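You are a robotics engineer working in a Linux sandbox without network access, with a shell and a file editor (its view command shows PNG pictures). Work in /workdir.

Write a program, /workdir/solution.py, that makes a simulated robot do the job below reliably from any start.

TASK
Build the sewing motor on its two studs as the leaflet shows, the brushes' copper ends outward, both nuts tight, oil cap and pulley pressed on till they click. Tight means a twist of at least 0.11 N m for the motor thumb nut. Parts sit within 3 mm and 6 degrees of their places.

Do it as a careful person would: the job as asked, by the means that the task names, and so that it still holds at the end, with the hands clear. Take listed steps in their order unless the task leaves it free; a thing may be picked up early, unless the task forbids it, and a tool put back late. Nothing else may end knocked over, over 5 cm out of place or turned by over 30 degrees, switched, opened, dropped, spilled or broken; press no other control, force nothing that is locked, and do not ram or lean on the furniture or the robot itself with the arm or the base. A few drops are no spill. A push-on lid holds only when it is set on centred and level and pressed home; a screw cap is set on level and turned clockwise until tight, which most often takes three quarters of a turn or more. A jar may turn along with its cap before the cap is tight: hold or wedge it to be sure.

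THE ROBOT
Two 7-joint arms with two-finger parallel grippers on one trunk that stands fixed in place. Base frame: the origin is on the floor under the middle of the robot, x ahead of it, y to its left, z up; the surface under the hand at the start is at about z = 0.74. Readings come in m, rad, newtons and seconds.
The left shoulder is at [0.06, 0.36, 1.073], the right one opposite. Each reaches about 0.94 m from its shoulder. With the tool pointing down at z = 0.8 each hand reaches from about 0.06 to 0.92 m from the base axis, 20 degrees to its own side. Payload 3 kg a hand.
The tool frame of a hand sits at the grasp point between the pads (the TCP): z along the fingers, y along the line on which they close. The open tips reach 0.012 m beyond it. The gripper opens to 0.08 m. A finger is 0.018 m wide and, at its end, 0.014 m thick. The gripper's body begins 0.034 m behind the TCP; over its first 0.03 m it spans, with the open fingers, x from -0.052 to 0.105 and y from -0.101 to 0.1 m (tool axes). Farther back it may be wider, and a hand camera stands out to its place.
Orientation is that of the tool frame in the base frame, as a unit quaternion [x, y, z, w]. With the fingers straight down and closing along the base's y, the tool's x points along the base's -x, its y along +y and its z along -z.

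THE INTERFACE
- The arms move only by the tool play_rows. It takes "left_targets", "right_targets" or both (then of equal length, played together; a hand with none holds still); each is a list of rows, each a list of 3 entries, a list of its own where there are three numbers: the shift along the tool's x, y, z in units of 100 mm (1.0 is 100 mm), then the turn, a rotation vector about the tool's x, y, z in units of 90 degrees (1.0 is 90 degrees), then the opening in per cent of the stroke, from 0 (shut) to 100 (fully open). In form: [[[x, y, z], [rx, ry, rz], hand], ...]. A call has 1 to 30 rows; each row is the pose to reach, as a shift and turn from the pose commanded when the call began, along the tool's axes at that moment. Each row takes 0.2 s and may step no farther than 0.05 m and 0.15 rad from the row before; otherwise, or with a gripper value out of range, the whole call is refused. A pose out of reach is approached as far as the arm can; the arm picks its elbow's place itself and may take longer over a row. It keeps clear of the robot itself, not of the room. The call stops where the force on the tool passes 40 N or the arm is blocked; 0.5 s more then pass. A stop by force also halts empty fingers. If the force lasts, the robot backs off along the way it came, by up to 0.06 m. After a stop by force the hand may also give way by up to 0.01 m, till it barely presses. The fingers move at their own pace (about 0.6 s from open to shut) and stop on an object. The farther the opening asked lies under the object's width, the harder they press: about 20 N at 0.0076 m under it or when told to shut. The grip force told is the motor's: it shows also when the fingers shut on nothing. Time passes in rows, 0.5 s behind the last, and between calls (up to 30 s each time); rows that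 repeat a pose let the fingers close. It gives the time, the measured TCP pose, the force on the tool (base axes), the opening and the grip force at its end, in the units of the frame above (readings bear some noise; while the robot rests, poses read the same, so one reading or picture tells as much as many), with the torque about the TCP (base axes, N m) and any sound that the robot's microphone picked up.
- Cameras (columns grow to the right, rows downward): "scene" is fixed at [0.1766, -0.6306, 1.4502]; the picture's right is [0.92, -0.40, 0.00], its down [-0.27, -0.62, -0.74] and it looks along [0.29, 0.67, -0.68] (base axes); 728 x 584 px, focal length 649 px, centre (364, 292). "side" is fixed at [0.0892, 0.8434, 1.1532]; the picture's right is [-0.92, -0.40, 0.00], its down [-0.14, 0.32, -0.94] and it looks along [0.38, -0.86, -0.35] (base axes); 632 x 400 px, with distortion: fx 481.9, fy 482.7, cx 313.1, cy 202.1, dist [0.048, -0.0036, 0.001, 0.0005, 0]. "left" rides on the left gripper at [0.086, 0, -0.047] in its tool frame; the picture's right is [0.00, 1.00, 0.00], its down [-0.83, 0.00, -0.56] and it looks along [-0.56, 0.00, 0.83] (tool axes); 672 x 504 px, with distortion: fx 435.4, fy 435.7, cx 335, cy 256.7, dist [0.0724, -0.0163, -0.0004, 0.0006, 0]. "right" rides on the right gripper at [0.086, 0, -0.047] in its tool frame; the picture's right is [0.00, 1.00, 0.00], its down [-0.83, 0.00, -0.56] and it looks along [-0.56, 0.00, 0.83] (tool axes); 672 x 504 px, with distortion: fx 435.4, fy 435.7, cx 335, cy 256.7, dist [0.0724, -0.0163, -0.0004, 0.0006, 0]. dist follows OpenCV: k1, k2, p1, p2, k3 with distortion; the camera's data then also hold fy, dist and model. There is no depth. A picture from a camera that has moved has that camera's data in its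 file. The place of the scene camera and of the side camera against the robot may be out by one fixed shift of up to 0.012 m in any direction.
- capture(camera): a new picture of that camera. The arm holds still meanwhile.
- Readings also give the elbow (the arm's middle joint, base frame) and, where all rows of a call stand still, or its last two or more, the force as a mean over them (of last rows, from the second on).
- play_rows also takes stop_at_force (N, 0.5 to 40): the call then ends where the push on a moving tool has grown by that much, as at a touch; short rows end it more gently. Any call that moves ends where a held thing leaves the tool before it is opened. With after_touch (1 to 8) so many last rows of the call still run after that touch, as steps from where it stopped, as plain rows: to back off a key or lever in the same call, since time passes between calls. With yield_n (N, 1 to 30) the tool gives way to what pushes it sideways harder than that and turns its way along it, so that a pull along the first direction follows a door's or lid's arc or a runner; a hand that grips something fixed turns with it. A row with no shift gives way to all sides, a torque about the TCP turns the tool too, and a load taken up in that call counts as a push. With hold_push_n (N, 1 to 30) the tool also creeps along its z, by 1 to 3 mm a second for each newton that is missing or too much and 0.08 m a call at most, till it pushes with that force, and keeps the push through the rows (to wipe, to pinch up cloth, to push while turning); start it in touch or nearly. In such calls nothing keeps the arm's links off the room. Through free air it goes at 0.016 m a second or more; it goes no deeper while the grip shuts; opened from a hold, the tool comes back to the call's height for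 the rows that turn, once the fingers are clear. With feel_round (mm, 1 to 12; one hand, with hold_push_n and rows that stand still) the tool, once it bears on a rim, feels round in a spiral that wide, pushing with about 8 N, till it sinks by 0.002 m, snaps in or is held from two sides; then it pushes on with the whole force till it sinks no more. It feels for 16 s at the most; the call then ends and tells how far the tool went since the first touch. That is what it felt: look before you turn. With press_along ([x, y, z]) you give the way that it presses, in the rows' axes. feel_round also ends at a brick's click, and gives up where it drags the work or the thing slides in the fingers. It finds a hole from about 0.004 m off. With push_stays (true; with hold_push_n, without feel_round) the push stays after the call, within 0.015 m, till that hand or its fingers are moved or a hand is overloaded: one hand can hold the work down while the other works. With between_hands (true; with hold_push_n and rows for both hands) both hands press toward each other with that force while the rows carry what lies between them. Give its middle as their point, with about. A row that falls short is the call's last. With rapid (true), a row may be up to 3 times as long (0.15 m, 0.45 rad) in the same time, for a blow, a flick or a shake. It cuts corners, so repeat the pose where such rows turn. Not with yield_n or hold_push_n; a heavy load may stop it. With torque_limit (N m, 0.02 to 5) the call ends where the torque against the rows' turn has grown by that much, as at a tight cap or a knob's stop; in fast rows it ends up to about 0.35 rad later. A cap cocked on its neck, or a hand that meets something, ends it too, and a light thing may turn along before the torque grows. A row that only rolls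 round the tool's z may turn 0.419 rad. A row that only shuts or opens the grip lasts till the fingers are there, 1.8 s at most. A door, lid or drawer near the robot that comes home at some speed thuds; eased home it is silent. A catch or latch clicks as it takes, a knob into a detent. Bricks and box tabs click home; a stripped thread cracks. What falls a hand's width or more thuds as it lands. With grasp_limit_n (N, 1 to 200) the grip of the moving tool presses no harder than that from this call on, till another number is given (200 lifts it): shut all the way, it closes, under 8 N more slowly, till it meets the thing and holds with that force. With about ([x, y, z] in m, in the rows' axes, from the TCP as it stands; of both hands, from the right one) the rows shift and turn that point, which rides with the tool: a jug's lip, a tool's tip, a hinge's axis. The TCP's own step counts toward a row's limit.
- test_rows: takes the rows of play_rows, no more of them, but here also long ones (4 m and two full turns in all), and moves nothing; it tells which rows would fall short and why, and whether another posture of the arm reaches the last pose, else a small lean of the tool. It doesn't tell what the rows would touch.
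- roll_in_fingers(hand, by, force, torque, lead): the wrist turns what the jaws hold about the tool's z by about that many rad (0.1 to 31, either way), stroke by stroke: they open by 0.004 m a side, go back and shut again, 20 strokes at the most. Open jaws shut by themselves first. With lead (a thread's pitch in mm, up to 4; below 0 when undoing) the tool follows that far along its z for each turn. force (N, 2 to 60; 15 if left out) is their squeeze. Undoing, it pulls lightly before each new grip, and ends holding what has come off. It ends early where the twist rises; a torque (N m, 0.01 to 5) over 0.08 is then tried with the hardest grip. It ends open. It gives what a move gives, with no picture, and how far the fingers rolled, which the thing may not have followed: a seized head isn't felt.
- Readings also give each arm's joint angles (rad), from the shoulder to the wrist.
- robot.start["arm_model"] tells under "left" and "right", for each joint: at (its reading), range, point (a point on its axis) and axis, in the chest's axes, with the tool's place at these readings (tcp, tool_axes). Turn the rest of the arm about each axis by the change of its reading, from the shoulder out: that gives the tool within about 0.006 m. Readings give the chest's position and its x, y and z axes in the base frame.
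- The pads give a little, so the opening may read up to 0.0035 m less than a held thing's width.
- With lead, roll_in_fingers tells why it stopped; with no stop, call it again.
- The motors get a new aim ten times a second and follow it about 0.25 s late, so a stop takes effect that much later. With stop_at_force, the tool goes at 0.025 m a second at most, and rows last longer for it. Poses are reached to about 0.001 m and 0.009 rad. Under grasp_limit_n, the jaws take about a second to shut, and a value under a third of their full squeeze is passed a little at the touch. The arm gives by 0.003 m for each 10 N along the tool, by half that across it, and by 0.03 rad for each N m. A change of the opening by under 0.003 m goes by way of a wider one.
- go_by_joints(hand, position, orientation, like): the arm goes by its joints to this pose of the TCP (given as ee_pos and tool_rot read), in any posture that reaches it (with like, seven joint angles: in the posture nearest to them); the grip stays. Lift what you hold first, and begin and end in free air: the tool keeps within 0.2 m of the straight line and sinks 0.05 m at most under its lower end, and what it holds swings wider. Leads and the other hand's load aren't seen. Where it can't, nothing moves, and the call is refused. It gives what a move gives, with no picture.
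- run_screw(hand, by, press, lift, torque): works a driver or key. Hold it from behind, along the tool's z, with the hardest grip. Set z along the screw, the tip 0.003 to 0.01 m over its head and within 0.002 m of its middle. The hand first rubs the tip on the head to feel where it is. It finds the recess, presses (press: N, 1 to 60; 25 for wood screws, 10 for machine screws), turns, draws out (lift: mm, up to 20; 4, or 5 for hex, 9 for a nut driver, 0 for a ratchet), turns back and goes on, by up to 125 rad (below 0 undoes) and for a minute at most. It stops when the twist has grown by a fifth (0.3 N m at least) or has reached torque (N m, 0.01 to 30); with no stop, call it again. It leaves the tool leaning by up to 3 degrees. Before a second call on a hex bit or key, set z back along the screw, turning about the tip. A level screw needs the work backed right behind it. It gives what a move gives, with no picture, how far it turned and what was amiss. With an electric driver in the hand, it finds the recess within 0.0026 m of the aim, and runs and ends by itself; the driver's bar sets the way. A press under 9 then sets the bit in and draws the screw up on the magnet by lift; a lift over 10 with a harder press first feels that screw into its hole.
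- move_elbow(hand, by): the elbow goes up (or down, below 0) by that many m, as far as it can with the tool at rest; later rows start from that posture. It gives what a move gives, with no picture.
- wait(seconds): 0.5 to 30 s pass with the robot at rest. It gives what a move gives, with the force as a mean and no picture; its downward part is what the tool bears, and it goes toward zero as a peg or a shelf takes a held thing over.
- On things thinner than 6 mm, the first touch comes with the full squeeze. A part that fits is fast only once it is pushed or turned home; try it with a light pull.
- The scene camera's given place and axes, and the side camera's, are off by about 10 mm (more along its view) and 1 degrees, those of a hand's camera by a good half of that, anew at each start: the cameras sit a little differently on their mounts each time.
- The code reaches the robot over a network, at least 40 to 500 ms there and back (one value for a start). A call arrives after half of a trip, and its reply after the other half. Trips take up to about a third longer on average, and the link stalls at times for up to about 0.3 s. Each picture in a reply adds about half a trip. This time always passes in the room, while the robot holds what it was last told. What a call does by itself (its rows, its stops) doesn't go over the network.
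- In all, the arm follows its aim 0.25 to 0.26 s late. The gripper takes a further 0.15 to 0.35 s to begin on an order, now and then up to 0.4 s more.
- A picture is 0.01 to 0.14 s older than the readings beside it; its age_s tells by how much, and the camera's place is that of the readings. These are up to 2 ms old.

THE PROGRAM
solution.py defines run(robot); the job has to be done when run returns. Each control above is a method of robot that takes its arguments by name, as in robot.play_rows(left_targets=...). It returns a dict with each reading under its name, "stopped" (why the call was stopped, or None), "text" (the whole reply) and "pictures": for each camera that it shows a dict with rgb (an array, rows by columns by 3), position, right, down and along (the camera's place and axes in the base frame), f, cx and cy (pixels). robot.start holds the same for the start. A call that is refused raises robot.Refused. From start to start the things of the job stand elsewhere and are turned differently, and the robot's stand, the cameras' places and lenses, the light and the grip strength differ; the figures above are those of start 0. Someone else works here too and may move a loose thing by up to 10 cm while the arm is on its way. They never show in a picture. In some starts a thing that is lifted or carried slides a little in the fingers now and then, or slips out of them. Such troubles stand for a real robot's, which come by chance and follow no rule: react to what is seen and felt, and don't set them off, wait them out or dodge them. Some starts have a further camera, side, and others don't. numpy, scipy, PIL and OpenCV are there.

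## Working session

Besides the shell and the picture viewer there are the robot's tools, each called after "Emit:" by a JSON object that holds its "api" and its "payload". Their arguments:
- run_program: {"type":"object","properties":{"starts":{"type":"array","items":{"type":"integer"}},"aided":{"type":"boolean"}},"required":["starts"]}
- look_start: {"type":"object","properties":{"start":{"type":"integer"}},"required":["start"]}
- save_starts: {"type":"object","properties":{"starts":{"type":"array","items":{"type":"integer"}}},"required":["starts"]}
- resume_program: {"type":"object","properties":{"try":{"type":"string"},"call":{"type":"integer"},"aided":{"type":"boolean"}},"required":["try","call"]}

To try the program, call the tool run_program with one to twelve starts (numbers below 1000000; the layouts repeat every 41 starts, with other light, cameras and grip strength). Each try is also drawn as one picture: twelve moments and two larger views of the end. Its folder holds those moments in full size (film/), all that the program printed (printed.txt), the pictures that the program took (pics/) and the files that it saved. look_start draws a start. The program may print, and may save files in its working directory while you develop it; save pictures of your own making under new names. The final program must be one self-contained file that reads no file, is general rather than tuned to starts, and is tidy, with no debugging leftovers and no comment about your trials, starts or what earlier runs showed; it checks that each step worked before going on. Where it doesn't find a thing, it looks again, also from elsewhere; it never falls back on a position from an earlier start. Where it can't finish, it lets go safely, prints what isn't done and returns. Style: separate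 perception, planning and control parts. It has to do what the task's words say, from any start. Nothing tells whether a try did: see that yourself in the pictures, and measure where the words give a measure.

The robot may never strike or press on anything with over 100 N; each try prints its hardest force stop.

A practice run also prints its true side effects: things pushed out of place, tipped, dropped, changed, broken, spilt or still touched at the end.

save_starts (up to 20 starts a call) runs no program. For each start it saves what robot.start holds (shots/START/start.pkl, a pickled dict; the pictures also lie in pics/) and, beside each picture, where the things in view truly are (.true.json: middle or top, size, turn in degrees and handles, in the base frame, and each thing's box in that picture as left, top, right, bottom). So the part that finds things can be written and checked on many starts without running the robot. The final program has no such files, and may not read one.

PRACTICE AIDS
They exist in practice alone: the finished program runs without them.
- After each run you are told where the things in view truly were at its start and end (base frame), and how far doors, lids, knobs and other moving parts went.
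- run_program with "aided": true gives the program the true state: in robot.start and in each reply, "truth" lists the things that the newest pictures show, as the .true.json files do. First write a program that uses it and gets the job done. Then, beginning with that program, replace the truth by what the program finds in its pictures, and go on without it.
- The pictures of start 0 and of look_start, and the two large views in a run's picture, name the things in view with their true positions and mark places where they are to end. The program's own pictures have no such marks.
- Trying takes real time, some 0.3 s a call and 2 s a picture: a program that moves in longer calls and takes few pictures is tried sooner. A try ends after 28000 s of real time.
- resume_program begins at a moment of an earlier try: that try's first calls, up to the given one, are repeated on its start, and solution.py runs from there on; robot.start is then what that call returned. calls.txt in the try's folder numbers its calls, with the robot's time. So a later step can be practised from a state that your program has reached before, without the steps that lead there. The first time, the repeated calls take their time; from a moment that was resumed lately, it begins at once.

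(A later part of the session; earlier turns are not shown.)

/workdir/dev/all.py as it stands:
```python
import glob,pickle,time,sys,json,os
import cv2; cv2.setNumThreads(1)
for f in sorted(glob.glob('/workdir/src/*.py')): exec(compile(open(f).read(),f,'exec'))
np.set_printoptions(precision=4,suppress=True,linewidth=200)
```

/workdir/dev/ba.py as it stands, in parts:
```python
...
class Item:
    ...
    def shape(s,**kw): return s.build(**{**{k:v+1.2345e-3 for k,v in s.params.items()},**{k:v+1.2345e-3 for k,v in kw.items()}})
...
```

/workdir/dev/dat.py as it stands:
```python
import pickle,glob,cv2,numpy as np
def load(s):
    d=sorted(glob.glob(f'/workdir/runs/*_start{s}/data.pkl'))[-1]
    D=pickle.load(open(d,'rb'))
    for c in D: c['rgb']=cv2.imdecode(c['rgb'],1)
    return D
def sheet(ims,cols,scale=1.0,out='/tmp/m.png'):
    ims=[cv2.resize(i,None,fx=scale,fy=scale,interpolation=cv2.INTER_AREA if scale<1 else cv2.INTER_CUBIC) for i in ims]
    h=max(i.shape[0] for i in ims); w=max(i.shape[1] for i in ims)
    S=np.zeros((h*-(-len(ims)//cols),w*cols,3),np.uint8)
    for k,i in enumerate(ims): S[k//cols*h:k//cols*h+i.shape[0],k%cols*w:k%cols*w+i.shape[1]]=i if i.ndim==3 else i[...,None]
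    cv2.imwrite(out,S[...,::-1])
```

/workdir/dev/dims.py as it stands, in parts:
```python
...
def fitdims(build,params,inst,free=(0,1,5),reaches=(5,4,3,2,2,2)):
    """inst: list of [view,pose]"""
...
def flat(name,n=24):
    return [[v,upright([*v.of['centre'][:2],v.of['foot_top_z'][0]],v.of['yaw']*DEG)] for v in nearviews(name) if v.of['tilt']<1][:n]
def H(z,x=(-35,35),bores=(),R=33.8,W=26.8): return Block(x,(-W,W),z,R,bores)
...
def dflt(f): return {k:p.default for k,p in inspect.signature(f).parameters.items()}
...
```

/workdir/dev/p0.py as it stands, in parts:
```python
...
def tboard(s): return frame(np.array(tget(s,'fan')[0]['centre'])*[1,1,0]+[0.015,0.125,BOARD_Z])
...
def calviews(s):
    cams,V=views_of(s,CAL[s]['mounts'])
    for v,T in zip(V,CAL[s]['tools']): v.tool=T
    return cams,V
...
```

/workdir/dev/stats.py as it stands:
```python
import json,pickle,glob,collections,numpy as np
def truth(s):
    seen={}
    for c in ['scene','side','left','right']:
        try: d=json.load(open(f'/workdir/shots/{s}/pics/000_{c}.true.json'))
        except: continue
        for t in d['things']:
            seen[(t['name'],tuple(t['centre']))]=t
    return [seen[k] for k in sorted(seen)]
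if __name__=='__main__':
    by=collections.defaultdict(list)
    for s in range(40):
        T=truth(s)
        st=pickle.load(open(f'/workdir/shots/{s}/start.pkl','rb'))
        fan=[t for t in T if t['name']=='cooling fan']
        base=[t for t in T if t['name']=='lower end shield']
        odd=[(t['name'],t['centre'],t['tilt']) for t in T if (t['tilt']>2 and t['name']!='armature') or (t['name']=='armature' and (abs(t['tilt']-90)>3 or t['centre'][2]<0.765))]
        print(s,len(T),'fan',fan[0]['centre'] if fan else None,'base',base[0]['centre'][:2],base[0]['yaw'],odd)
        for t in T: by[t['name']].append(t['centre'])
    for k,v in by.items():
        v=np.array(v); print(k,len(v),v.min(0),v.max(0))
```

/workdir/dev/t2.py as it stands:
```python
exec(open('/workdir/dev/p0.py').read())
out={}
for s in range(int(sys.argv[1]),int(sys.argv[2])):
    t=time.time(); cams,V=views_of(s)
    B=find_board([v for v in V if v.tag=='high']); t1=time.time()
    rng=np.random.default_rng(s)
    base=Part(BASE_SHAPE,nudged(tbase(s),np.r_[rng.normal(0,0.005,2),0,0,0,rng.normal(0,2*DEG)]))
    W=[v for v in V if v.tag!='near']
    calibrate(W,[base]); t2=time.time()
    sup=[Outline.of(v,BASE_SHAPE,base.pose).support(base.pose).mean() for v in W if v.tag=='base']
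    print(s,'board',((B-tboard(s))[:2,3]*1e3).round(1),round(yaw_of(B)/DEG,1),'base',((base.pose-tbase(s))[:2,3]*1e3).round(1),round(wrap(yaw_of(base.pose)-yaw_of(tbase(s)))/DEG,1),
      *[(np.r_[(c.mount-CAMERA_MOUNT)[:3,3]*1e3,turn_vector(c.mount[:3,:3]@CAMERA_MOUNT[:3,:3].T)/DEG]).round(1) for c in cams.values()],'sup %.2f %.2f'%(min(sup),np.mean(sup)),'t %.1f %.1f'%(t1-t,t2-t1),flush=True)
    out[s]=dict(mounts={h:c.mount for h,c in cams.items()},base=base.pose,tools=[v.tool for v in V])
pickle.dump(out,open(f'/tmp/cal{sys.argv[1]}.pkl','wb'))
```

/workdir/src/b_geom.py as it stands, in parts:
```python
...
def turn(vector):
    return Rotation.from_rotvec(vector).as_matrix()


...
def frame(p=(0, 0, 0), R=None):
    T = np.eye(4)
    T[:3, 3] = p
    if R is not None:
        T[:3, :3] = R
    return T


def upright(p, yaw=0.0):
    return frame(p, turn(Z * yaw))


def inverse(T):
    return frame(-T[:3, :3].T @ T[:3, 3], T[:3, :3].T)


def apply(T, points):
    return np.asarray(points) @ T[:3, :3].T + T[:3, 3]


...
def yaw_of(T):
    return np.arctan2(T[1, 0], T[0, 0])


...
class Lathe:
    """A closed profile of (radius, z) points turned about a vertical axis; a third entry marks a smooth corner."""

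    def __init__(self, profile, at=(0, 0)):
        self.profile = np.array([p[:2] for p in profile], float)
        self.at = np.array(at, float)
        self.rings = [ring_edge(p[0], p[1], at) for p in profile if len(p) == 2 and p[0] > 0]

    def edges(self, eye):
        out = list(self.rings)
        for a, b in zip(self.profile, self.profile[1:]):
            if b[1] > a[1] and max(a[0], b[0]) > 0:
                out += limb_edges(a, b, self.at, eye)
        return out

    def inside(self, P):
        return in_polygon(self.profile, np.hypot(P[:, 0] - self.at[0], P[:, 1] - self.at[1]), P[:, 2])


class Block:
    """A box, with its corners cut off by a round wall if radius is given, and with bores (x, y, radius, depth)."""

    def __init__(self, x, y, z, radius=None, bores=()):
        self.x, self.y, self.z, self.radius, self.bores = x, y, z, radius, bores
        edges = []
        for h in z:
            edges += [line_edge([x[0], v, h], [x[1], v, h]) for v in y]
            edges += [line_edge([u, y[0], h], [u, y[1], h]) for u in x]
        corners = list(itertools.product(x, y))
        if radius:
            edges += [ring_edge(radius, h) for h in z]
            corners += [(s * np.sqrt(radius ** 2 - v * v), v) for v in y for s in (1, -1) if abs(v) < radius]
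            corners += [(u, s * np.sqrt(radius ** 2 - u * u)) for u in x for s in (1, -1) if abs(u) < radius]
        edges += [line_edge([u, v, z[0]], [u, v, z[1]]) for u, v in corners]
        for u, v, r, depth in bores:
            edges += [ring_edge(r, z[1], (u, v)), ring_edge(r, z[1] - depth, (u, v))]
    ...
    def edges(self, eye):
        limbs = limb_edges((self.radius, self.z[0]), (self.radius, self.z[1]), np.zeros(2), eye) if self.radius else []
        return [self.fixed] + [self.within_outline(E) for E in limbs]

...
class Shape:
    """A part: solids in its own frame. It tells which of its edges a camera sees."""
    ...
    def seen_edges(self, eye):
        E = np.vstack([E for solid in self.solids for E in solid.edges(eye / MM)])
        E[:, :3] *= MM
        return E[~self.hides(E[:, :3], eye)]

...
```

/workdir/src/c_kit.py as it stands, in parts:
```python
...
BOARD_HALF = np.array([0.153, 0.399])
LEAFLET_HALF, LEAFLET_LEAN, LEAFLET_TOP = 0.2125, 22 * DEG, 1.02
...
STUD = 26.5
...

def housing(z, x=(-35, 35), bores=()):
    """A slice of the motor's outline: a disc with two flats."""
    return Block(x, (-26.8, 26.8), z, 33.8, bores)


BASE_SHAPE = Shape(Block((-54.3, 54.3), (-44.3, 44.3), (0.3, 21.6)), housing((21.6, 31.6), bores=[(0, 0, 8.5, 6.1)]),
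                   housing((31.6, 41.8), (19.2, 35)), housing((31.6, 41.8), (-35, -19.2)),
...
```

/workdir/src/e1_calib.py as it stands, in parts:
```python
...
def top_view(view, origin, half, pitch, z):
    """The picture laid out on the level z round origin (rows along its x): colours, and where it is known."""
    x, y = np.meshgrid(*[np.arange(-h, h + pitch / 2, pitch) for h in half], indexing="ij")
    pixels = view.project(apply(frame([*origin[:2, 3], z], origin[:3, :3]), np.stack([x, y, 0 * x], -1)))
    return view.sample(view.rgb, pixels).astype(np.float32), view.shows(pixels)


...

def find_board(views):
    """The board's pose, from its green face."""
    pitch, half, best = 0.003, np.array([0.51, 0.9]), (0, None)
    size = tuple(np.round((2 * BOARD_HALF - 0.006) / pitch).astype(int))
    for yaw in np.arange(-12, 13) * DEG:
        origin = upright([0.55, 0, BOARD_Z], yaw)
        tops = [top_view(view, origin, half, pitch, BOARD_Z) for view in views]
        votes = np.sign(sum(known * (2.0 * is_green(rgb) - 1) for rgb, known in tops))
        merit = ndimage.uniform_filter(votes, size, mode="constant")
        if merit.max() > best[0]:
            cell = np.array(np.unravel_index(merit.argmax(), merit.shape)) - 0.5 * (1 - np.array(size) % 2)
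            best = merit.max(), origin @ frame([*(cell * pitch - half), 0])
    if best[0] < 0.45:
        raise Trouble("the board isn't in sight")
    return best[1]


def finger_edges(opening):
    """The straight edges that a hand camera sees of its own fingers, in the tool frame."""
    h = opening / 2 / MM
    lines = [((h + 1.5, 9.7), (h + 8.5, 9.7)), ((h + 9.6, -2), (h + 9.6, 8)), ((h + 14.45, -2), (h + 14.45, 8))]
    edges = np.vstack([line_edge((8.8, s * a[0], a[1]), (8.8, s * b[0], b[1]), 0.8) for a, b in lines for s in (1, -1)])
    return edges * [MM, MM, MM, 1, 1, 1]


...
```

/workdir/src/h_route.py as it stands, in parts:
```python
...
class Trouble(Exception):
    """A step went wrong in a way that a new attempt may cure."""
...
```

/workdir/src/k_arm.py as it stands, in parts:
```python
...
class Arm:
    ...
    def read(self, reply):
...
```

View /tmp/m.png

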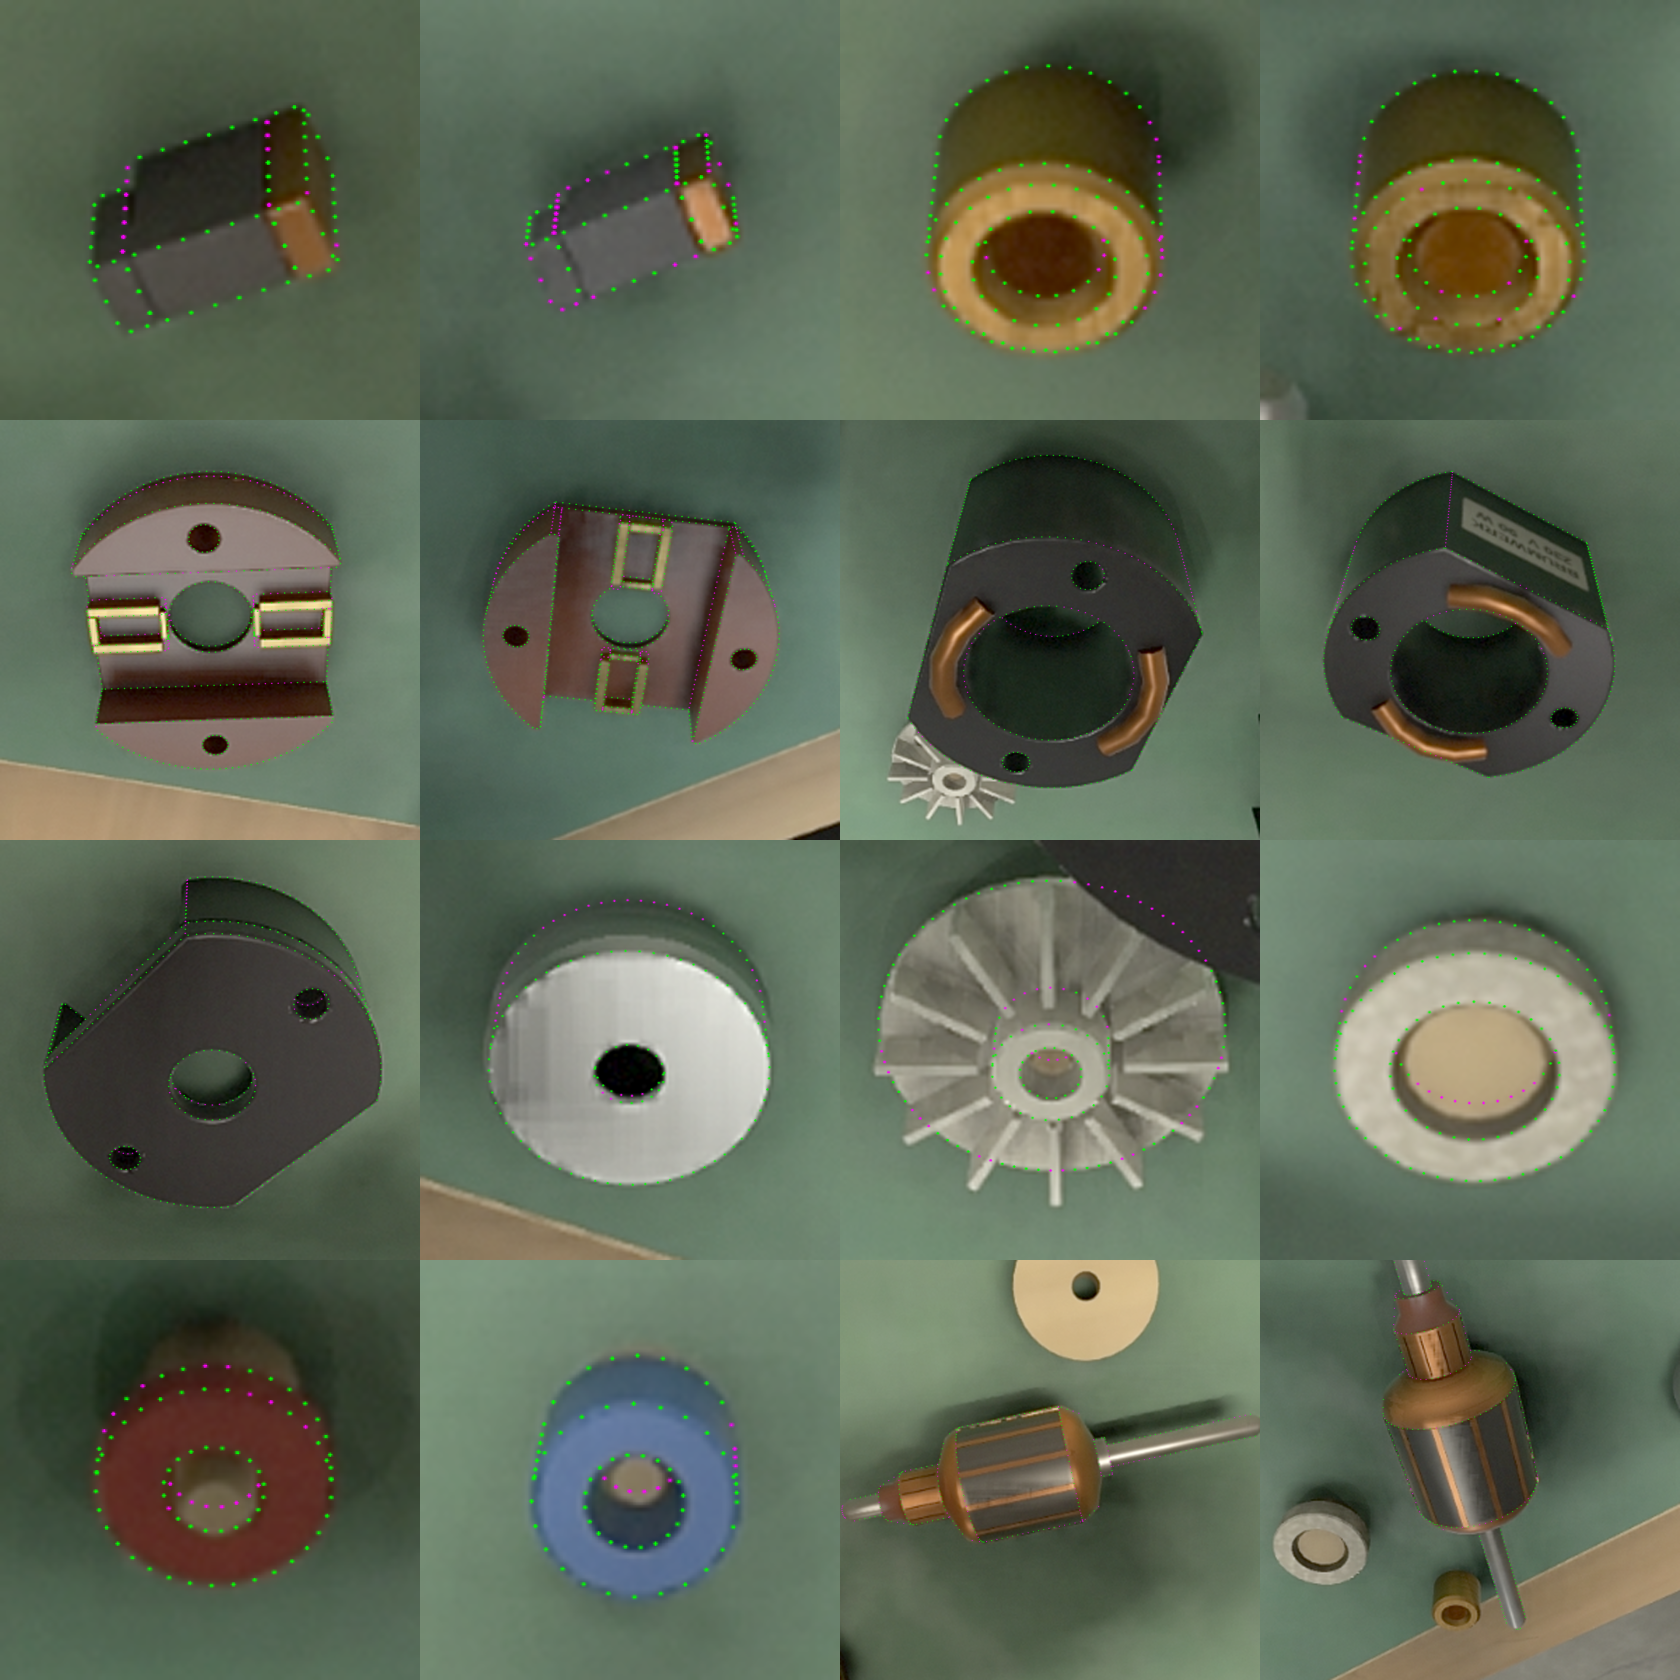

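```bash
cd /workdir; export OMP_NUM_THREADS=1 OPENBLAS_NUM_THREADS=1; cat > dev/dims2.py <<'E'
__name__='x'
exec(open('/workdir/dev/dims.py').read())
def cap(ro=17,h=10,ri=4,c=2,rt=15.3): return Shape(Lathe([(ro-1.5,0),(ro,0),(ro,h-c),(rt,h),(ri,h),(ri,h-1.5),(ro-1.5,h-1.5)]))
def shield(R=33.9,W=26.9,h=25,t=7,gap=20.5,rb=8.6,rh=3.1,st=26.5,c=0.8,Rt=33.2,Wt=26.3):
    B=[(0,0,rb,t),(st,0,rh,t),(-st,0,rh,t)]
    return Shape(H((h-t,h),bores=B,R=Rt,W=Wt),H((0,h-t),(gap,35),R=R,W=W),H((0,h-t),(-35,-gap),R=R,W=W))
def bush(ro=8,h=14,c=1,rt=7,ri=3.4,rc=5,dc=1.7,cb=0.3): return Shape(Lathe([(ri,0),(ro,0,0),(ro,cb),(ro,h-c),(rt,h),(rc,h),(ri,h-dc)]))
def tube(ro=14,ri=8.5,h=7,z0=0.0): return Shape(Lathe([(ri,z0),(ro,z0),(ro,h),(ri,h)]))
def fan(ro=19.8,t=1.0,rh=6.5,h=9,ri=3.4): return Shape(Lathe([(ri,0),(ro,0,0),(ro,t),(rh,t,0),(rh,h),(ri,h)]))
for n,f,r,pp in (('carbon',brush,36,{}),('bush',bush,40,{}),('plate',plate,110,{}),('field',field,125,{}),('upper',shield,110,{}),('cap',cap,66,{}),('fan',fan,66,{}),('wick',tube,56,{}),('washer',tube,36,dict(ro=8,ri=3.3,h=4)),('sleeve',tube,36,dict(ro=6,ri=3,h=10))):
    inst=flat(n,40); sh=fitdims(f,{**dflt(f),**pp},inst,free=(5,),reaches=(3,3,2,2,2,2))
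    print(inst[0][0].of['size'],inst[0][0].of['foot_top_z'])
E
python dev/dims2.py; python - <<'E'
exec(open('/workdir/dev/p0.py').read())
from stats import truth
for s in range(40):
    for t in truth(s):
        if 'nut' in t['name'] or 'pulley' in t['name'] or 'leaf' in t['name'] or 'board' in t['name']: print(s,t['name'],t['centre'],t['size'],t['tilt'],t['yaw'])
E
```

```text
brush 40 {'w': 2.89, 'l0': 7.77, 'l1': 5.5, 'l2': 7.91, 'h': 11.79, 'lc': 5.06, 'hn': 3.4} med 0.59 sup 0.45
[0.006, 0.016, 0.012] [0.752, 0.764]
bush 40 {'ro': 7.91, 'h': 14.01, 'c': 1.32, 'rt': 7.03, 'ri': 4.03, 'rc': 4.86, 'dc': 2.34, 'cb': 0.71} med 0.38 sup 0.69
[0.016, 0.016, 0.014] [0.752, 0.766]
plate 36 {'R': 33.93, 'W': 26.96, 'hf': 2.64, 'h': 15.88, 'gap': 19.07, 'rb': 9.43, 'rh': 2.96, 'st': 26.53, 'xi': 3.8, 'xo': 5.83, 'hh': 6.73, 'y0': 9.83, 'y1': 11.2, 'y2': 25.33, 'y3': 27.0, 'h2': 5.18} med 0.50 sup 0.58
[0.068, 0.054, 0.016] [0.752, 0.768]
field 33 {'R': 33.85, 'W': 26.84, 'h': 41.45, 'rb': 18.25, 'rh': 3.14, 'st': 26.57, 'rc': 22.0, 't': 2.6, 'zc': 45.0, 'a': 0.7} med 0.48 sup 0.63
[0.067, 0.054, 0.048] [0.752, 0.8]
shield 32 {'R': 34.02, 'W': 26.92, 'h': 24.55, 't': 5.4, 'gap': 20.79, 'rb': 8.74, 'rh': 3.25, 'st': 26.56, 'c': 0.8, 'Rt': 33.47, 'Wt': 26.63} med 0.53 sup 0.56
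[0.068, 0.054, 0.025] [0.752, 0.777]
cap 31 {'ro': 16.88, 'h': 10.06, 'ri': 4.0, 'c': 2.56, 'rt': 16.06} med 0.43 sup 0.65
[0.034, 0.034, 0.01] [0.752, 0.762]
fan 4 {'ro': 19.81, 't': 0.87, 'rh': 6.45, 'h': 8.41, 'ri': 3.4} med 0.41 sup 0.66
[0.039, 0.039, 0.009] [0.758, 0.767]
tube 14 {'ro': 13.95, 'ri': 8.48, 'h': 6.72, 'z0': 0.5} med 0.55 sup 0.67
[0.028, 0.028, 0.007] [0.758, 0.765]
tube 9 {'ro': 7.95, 'ri': 3.42, 'h': 3.39, 'z0': 0.35} med 0.36 sup 0.67
[0.016, 0.016, 0.004] [0.761, 0.765]
tube 17 {'ro': 5.83, 'ri': 2.83, 'h': 9.8, 'z0': 0.32} med 0.43 sup 0.71
[0.012, 0.012, 0.01] [0.756, 0.766]
```

```bash
cd /workdir; export OMP_NUM_THREADS=1 OPENBLAS_NUM_THREADS=1; python - <<'E'
s=open('src/c_kit.py').read()
i=s.index('def housing')
s=s[:i]+'''def housing(z, x=(-35, 35), bores=(), inset=0.0):
    """A slice of the motor's outline: a disc with two flats."""
    return Block(x, (inset - 26.9, 26.9 - inset), z, 33.9 - inset, bores)


def cheeks(z, gap, hole=None):
    return [housing(z, sorted((s * gap, s * 35)), [(s * STUD, 0, hole, z[1] - z[0])] if hole else []) for s in (1, -1)]


def bores(middle, depth):
    return [(0, 0, middle, depth), (STUD, 0, 3.15, depth), (-STUD, 0, 3.15, depth)]


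def tube(outer, inner, height):
    return Lathe([(inner, 0), (outer, 0), (outer, height), (inner, height)])


def brush_holder(s):
    return ([Block(sorted((t * 3.8, t * 5.8)), sorted((s * 9.8, s * 27)), (2.7, 6.7)) for t in (1, -1)]
            + [Block((-3.8, 3.8), sorted((s * 25.3, s * 27)), (2.7, 6.7)),
               Block((-3.8, 3.8), sorted((s * 9.8, s * 11.2)), (2.7, 5.2))])


def coil(s):
    return [Block(sorted((t * 8, t * 14)), sorted((s * 16, s * 22)), (41.5, 47.5), plain=True) for t in (1, -1)] + [
        Block((-8, 8), sorted((s * 19.5, s * 24.5)), (41.5, 47.5), plain=True)]


UP, DOWN = np.eye(3), turn(Y * np.pi)
ON_X, ON_X_TOO, ON_Y = turn(Y * np.pi / 2), turn(Y * -np.pi / 2), turn(X * -np.pi / 2)


class Kind:
    """A sort of part: its shape and colours, the ways it may lie, and the turn after which it looks the same."""

    def __init__(self, name, solids, colours, rests=(UP,), period=0.0):
        self.name, self.shape, self.colours, self.rests, self.period = name, Shape(*solids), colours, rests, period


BASE = Kind("motor base", [Block((-54.3, 54.3), (-44.3, 44.3), (0.3, 21.6)), housing((21.6, 31.6), bores=[(0, 0, 8.5, 6.1)]),
                           *cheeks((31.6, 41.8), 19.2),
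                           *[Lathe([(0, 41.8), (2.4, 41.8), (2.4, 144.8, 0), (1.6, 146), (0, 146)], (x, 0))
                             for x in (STUD, -STUD)]], ["dark", "steel"], period=np.pi)
BUSH = Kind("bearing bush", [Lathe([(3.4, 0), (7.95, 0, 0), (7.95, 0.5), (7.95, 12.9), (7, 14), (4.85, 14), (3.9, 11.8)])],
            ["bronze"], (UP, DOWN, ON_X))
WICK = Kind("oil wick", [tube(14, 8.5, 6.8)], ["cream"])
PLATE = Kind("brush plate", [housing((0, 2.7), bores=[(0, 0, 9.4, 2.7)]), *cheeks((2.7, 15.9), 19.1, 3),
                             *brush_holder(1), *brush_holder(-1)], ["resin", "brass"], (UP, DOWN), np.pi)
BRUSH = Kind("carbon brush", [Block((-2.9, 2.9), (5.2, 7.9), (0, 11.8)), Block((-2.9, 2.9), (-5.3, 5.2), (0, 11.8)),
                              Block((-2.9, 2.9), (-7.8, -5.3), (3.3, 11.8))], ["dark"], (UP, ON_X, ON_X_TOO, DOWN), 2 * np.pi)
FIELD = Kind("field stack", [housing((0, 41.5), bores=bores(18.3, 41.5)), *coil(1), *coil(-1)], ["dark", "copper"],
             (UP, ON_Y), np.pi)
ARMATURE = Kind("armature", [Lathe([(0, 0), (1.9, 0), (3.1, 1.5, 0), (3.1, 12), (5.2, 12), (7.8, 18.9), (7.8, 30), (15.4, 34, 0),
                                    (16.9, 38), (16.9, 67), (13.3, 73.2, 0), (5.4, 75), (5.4, 78), (3.1, 78), (3.1, 120.5, 0),
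                                    (1.9, 122), (0, 122)])], ["dark", "steel", "copper"], (ON_X,))
FAN = Kind("fan", [Lathe([(3.4, 0), (19.8, 0, 0), (19.8, 0.9), (6.45, 0.9, 0), (6.45, 8.5), (3.4, 8.5)])], ["cream"], (UP, DOWN))
WASHER = Kind("thrust washer", [tube(7.95, 3.4, 3.5)], ["red"])
SHIELD = Kind("upper shield", [housing((19.2, 24.6), bores=bores(8.7, 5.4), inset=0.3), *cheeks((0, 19.2), 20.8)], ["dark"],
              (UP, DOWN), np.pi)
CAP = Kind("oil cap", [Lathe([(15.4, 0), (16.9, 0), (16.9, 7.5), (16, 10), (4, 10), (4, 8.5), (15.4, 8.5)])], ["steel"], (UP, DOWN))
SLEEVE = Kind("stud sleeve", [tube(5.85, 2.85, 9.9)], ["blue"], (UP, ON_X))
NUT = Kind("thumb nut", [Lathe([(2.7, 0), (6, 0), (6, 6), (9, 6), (9, 14), (2.7, 14)])], ["brass"], (UP, DOWN, ON_X))
PULLEY = Kind("pulley", [Lathe([(0, 8, 0), (3.3, 8, 0), (3.3, 0), (11, 0), (11, 2), (7, 6), (7, 8.5, 0), (11, 12.7), (11, 15.7), (0, 15.7)])],
              ["steel"], (UP, DOWN, ON_X))
STAND = Kind("armature stand", [Lathe([(3.8, 0), (20, 0), (20, 14), (3.8, 14)])], ["wood"])

# What sits on the board's own pegs: where, and how high its underside is (board frame, mm).
PEGS = [(FAN, (-15, -125, 6)), (WASHER, (-15, -195, 9)), (WICK, (-95, 186, 6)), (WICK, (-95, -186, 6)),
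        (SLEEVE, (-95, -250, 4)), (SLEEVE, (-95, -310, 4)), (STAND, (40, 255, 0))]
LOOSE = [FIELD, PLATE, SHIELD, ARMATURE, CAP, PULLEY, NUT, NUT, BUSH, BUSH, BRUSH, BRUSH]


class Part:
    """One thing of a kind, with its pose in the base frame."""

    def __init__(self, kind, pose):
        self.kind, self.shape, self.pose = kind, kind.shape, pose

    @property
    def middle(self):
        return apply(self.pose, self.shape.middle)
'''
open('src/c_kit.py','w').write(s)
s=open('src/b_geom.py').read()
s=s.replace('''    """A box, with its corners cut off by a round wall if radius is given, and with bores (x, y, radius, depth)."""

    def __init__(self, x, y, z, radius=None, bores=()):
        self.x, self.y, self.z, self.radius, self.bores = x, y, z, radius, bores
''','''    """A box, with its corners cut off by a round wall if radius is given, and with bores (x, y, radius, depth).

    A plain one only fills space and shows no edges.
    """

    def __init__(self, x, y, z, radius=None, bores=(), plain=False):
        self.x, self.y, self.z, self.radius, self.bores, self.plain = x, y, z, radius, bores, plain
''')
s=s.replace('''        E = np.vstack([E for solid in self.solids for E in solid.edges(eye / MM)])''','''        E = np.vstack([E for solid in self.solids if not solid.plain for E in solid.edges(eye / MM)])''')
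s=s.replace('''smooth corner."""

    def __init__(self, profile''','''smooth corner."""

    plain = False

    def __init__(self, profile''')
open('src/b_geom.py','w').write(s)
s=open('src/e1_calib.py').read()
i=s.index('def find_board'); j=s.index('def finger_edges')
s=s[:i]+'''def find_strip(views, marks, around, half, z, size, merit_of, yaws):
    """Where a rectangle of that size stands out best in a map of the pixels that marks picks: (merit, pose)."""
    pitch, half = 0.003, np.array(half)
    tops = [top_view(view, around, half, pitch, z) for view in views]
    votes = np.sign(sum(known * (2.0 * marks(rgb) - 1) for rgb, known in tops)).astype(np.float32)
    cells, middle = np.round(np.array(size) / pitch / 2).astype(int) * 2 + 1, (np.array(votes.shape) - 1) / 2
    best = -np.inf, None
    for yaw in yaws:
        warp = cv2.getRotationMatrix2D(tuple(middle[::-1]), -yaw / DEG, 1)
        merit = merit_of(cv2.blur(cv2.warpAffine(votes, warp, votes.shape[::-1]), tuple(cells[::-1]),
                                  borderType=cv2.BORDER_CONSTANT))
        if merit.max() > best[0]:
            offset = (np.array(np.unravel_index(merit.argmax(), merit.shape)) - middle) * pitch
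            best = merit.max(), upright([*around[:2, 3], z], yaw_of(around) + yaw) @ frame([*offset, 0])
    return best


def find_board(views):
    """The board's pose, from its green face."""
    merit, pose = find_strip(views, is_green, frame([0.55, 0, 0]), (0.51, 0.9), BOARD_Z, 2 * BOARD_HALF - 0.008,
                             lambda inside: inside, np.arange(-15, 16) * DEG)
    if merit < 0.45:
        raise Trouble("the board isn't in sight")
    return pose


def find_leaflet(views, board):
    """The middle of the leaflet's foot, where its paper meets the table; None if it isn't clear."""
    def is_paper(rgb):
        return (rgb[..., 0] < 1.4 * rgb[..., 2]) & (rgb[..., 0] > 0.9 * rgb[..., 1]) & (rgb.min(-1) > 45)

    merit, pose = find_strip(views, is_paper, board @ frame(X * (BOARD_HALF[0] + 0.06)), (0.15, 0.48), TABLE_Z,
                             (0.009, 2 * LEAFLET_HALF), lambda paper: paper - np.roll(paper, 3, axis=0),
                             np.arange(-15, 15.1, 0.5) * DEG)
    return pose @ frame(X * -0.0045) if merit > 0.9 else None


'''+s[j:]
open('src/e1_calib.py','w').write(s)
E
sed -i 's/Part(BASE_SHAPE,/Part(BASE,/; s/BASE_SHAPE/BASE.shape/g' dev/t2.py
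cat > dev/t5.py <<'E'
exec(open('/workdir/dev/p0.py').read())
ims=[]
for s in range(41,81):
    cams,V=calviews(s); W=[v for v in V if v.tag in('high','mid')]; t=time.time()
    B=find_board(W); L=find_leaflet(W,B)
    print(s,((B-tboard(s))[:2,3]*1e3).round(1),round(yaw_of(B)/DEG,1),None if L is None else (((inverse(B)@L)[:2,3]*1e3).round(0),round(yaw_of(L)/DEG,1)),end='; ')
    o=B@frame(X*0.2); tops=[top_view(v,o,(0.1,0.45),0.002,TABLE_Z) for v in W]
    im=(sum(r*k[...,None] for r,k in tops)/np.maximum(1,sum(k for r,k in tops))[...,None]).astype(np.uint8)
    if L is not None:
        p=(apply(inverse(o)@L,[[0,-LEAFLET_HALF,0],[0,LEAFLET_HALF,0]])[:,:2]+(0.1,0.45))/0.002
        cv2.line(im,*[tuple(int(x) for x in q[::-1]) for q in p],(255,0,255),1)
    ims.append(im)
sheet(ims,4)
E
python dev/t5.py
```

```text
41 [ 0. -1.] 0.0 (array([200.,  -3.]), np.float64(1.5)); 42 [-1.  2.] 0.0 (array([209.,  12.]), np.float64(-3.5)); 43 [-1. -2.] 0.0 (array([215.,  -6.]), np.float64(5.0)); 44 [-1. -2.] 0.0 (array([196.,  71.]), np.float64(2.5)); 45 [-1.  0.] 0.0 (array([206.,  15.]), np.float64(-2.0)); 46 [-1.  0.] 0.0 (array([184.,  90.]), np.float64(0.0)); 47 [ 0. -2.] 0.0 (array([194., -12.]), np.float64(1.0)); 48 [1. 1.] 0.0 (array([214.,  -3.]), np.float64(-4.5)); 49 [ 0. -1.] 0.0 (array([197.,  21.]), np.float64(-1.0)); 50 [ 0. -1.] 0.0 (array([210.,  45.]), np.float64(2.0)); 51 [ 0. -1.] 0.0 (array([218.,  30.]), np.float64(-1.5)); 52 [ 0. -2.] 0.0 (array([189.,  35.]), np.float64(2.5)); 53 [-1.  0.] 0.0 (array([211.,   3.]), np.float64(10.5)); 54 [1. 3.] 0.0 (array([218.,  -5.]), np.float64(9.5)); 55 [-1. -2.] 0.0 (array([216.,  39.]), np.float64(-1.5)); 56 [ 0. -1.] 0.0 (array([200.,  50.]), np.float64(6.0)); 57 [-1. -2.] 0.0 (array([210.,  48.]), np.float64(-5.5));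 58 [-1.  0.] 0.0 (array([218.,  -3.]), np.float64(5.0)); 59 [-1.  0.] 0.0 (array([198.,  14.]), np.float64(-6.0)); 60 [-1. -1.] 0.0 (array([187., 105.]), np.float64(0.5)); 61 [-1. -1.] 0.0 (array([210.,  39.]), np.float64(6.5)); 62 [-1.  0.] 0.0 (array([211.,  79.]), np.float64(-6.5)); 63 [ 1. -1.] 0.0 (array([169.,  -3.]), np.float64(0.0)); 64 [ 1. -1.] 0.0 (array([206.,  -3.]), np.float64(0.0)); 65 [0. 0.] 0.0 (array([222.,   4.]), np.float64(-13.0)); 66 [-2. -2.] 0.0 (array([208.,  31.]), np.float64(-5.5)); 67 [-2. -2.] 0.0 (array([205.,  73.]), np.float64(-7.0)); 68 [ 0. -2.] 0.0 (array([220.,  -1.]), np.float64(-4.5)); 69 [1. 0.] 0.0 (array([211.,  39.]), np.float64(-3.0)); 70 [-1. -2.] 0.0 (array([212.,   3.]), np.float64(-3.5)); 71 [ 0. -2.] 0.0 (array([196.,  25.]), np.float64(7.0)); 72 [1. 0.] 0.0 (array([197., -13.]), np.float64(3.5)); 73 [-1.  0.] 0.0 (array([187.,   9.]), np.float64(1.0)); 74 [ 0. -1.] 0.0 (array([208.,  51.]), np.float64(-2.5)); 75 [-1. -1.] 0.0 (array([214.,   6.]), np.float64(1.0)); 76 [ 0. -2.] 0.0 (array([199.,  81.]), np.float64(-1.5)); 77 [-1. -3.] 0.0 (array([181., -14.]), np.float64(-1.5)); 78 [-1. -2.] 0.0 (array([214.,  -3.]), np.float64(-1.0)); 79 [-1. -1.] 0.0 (array([190.,  15.]), np.float64(0.0)); 80 [ 0. -1.] 0.0 (array([211.,  27.]), np.float64(7.0)); 
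```

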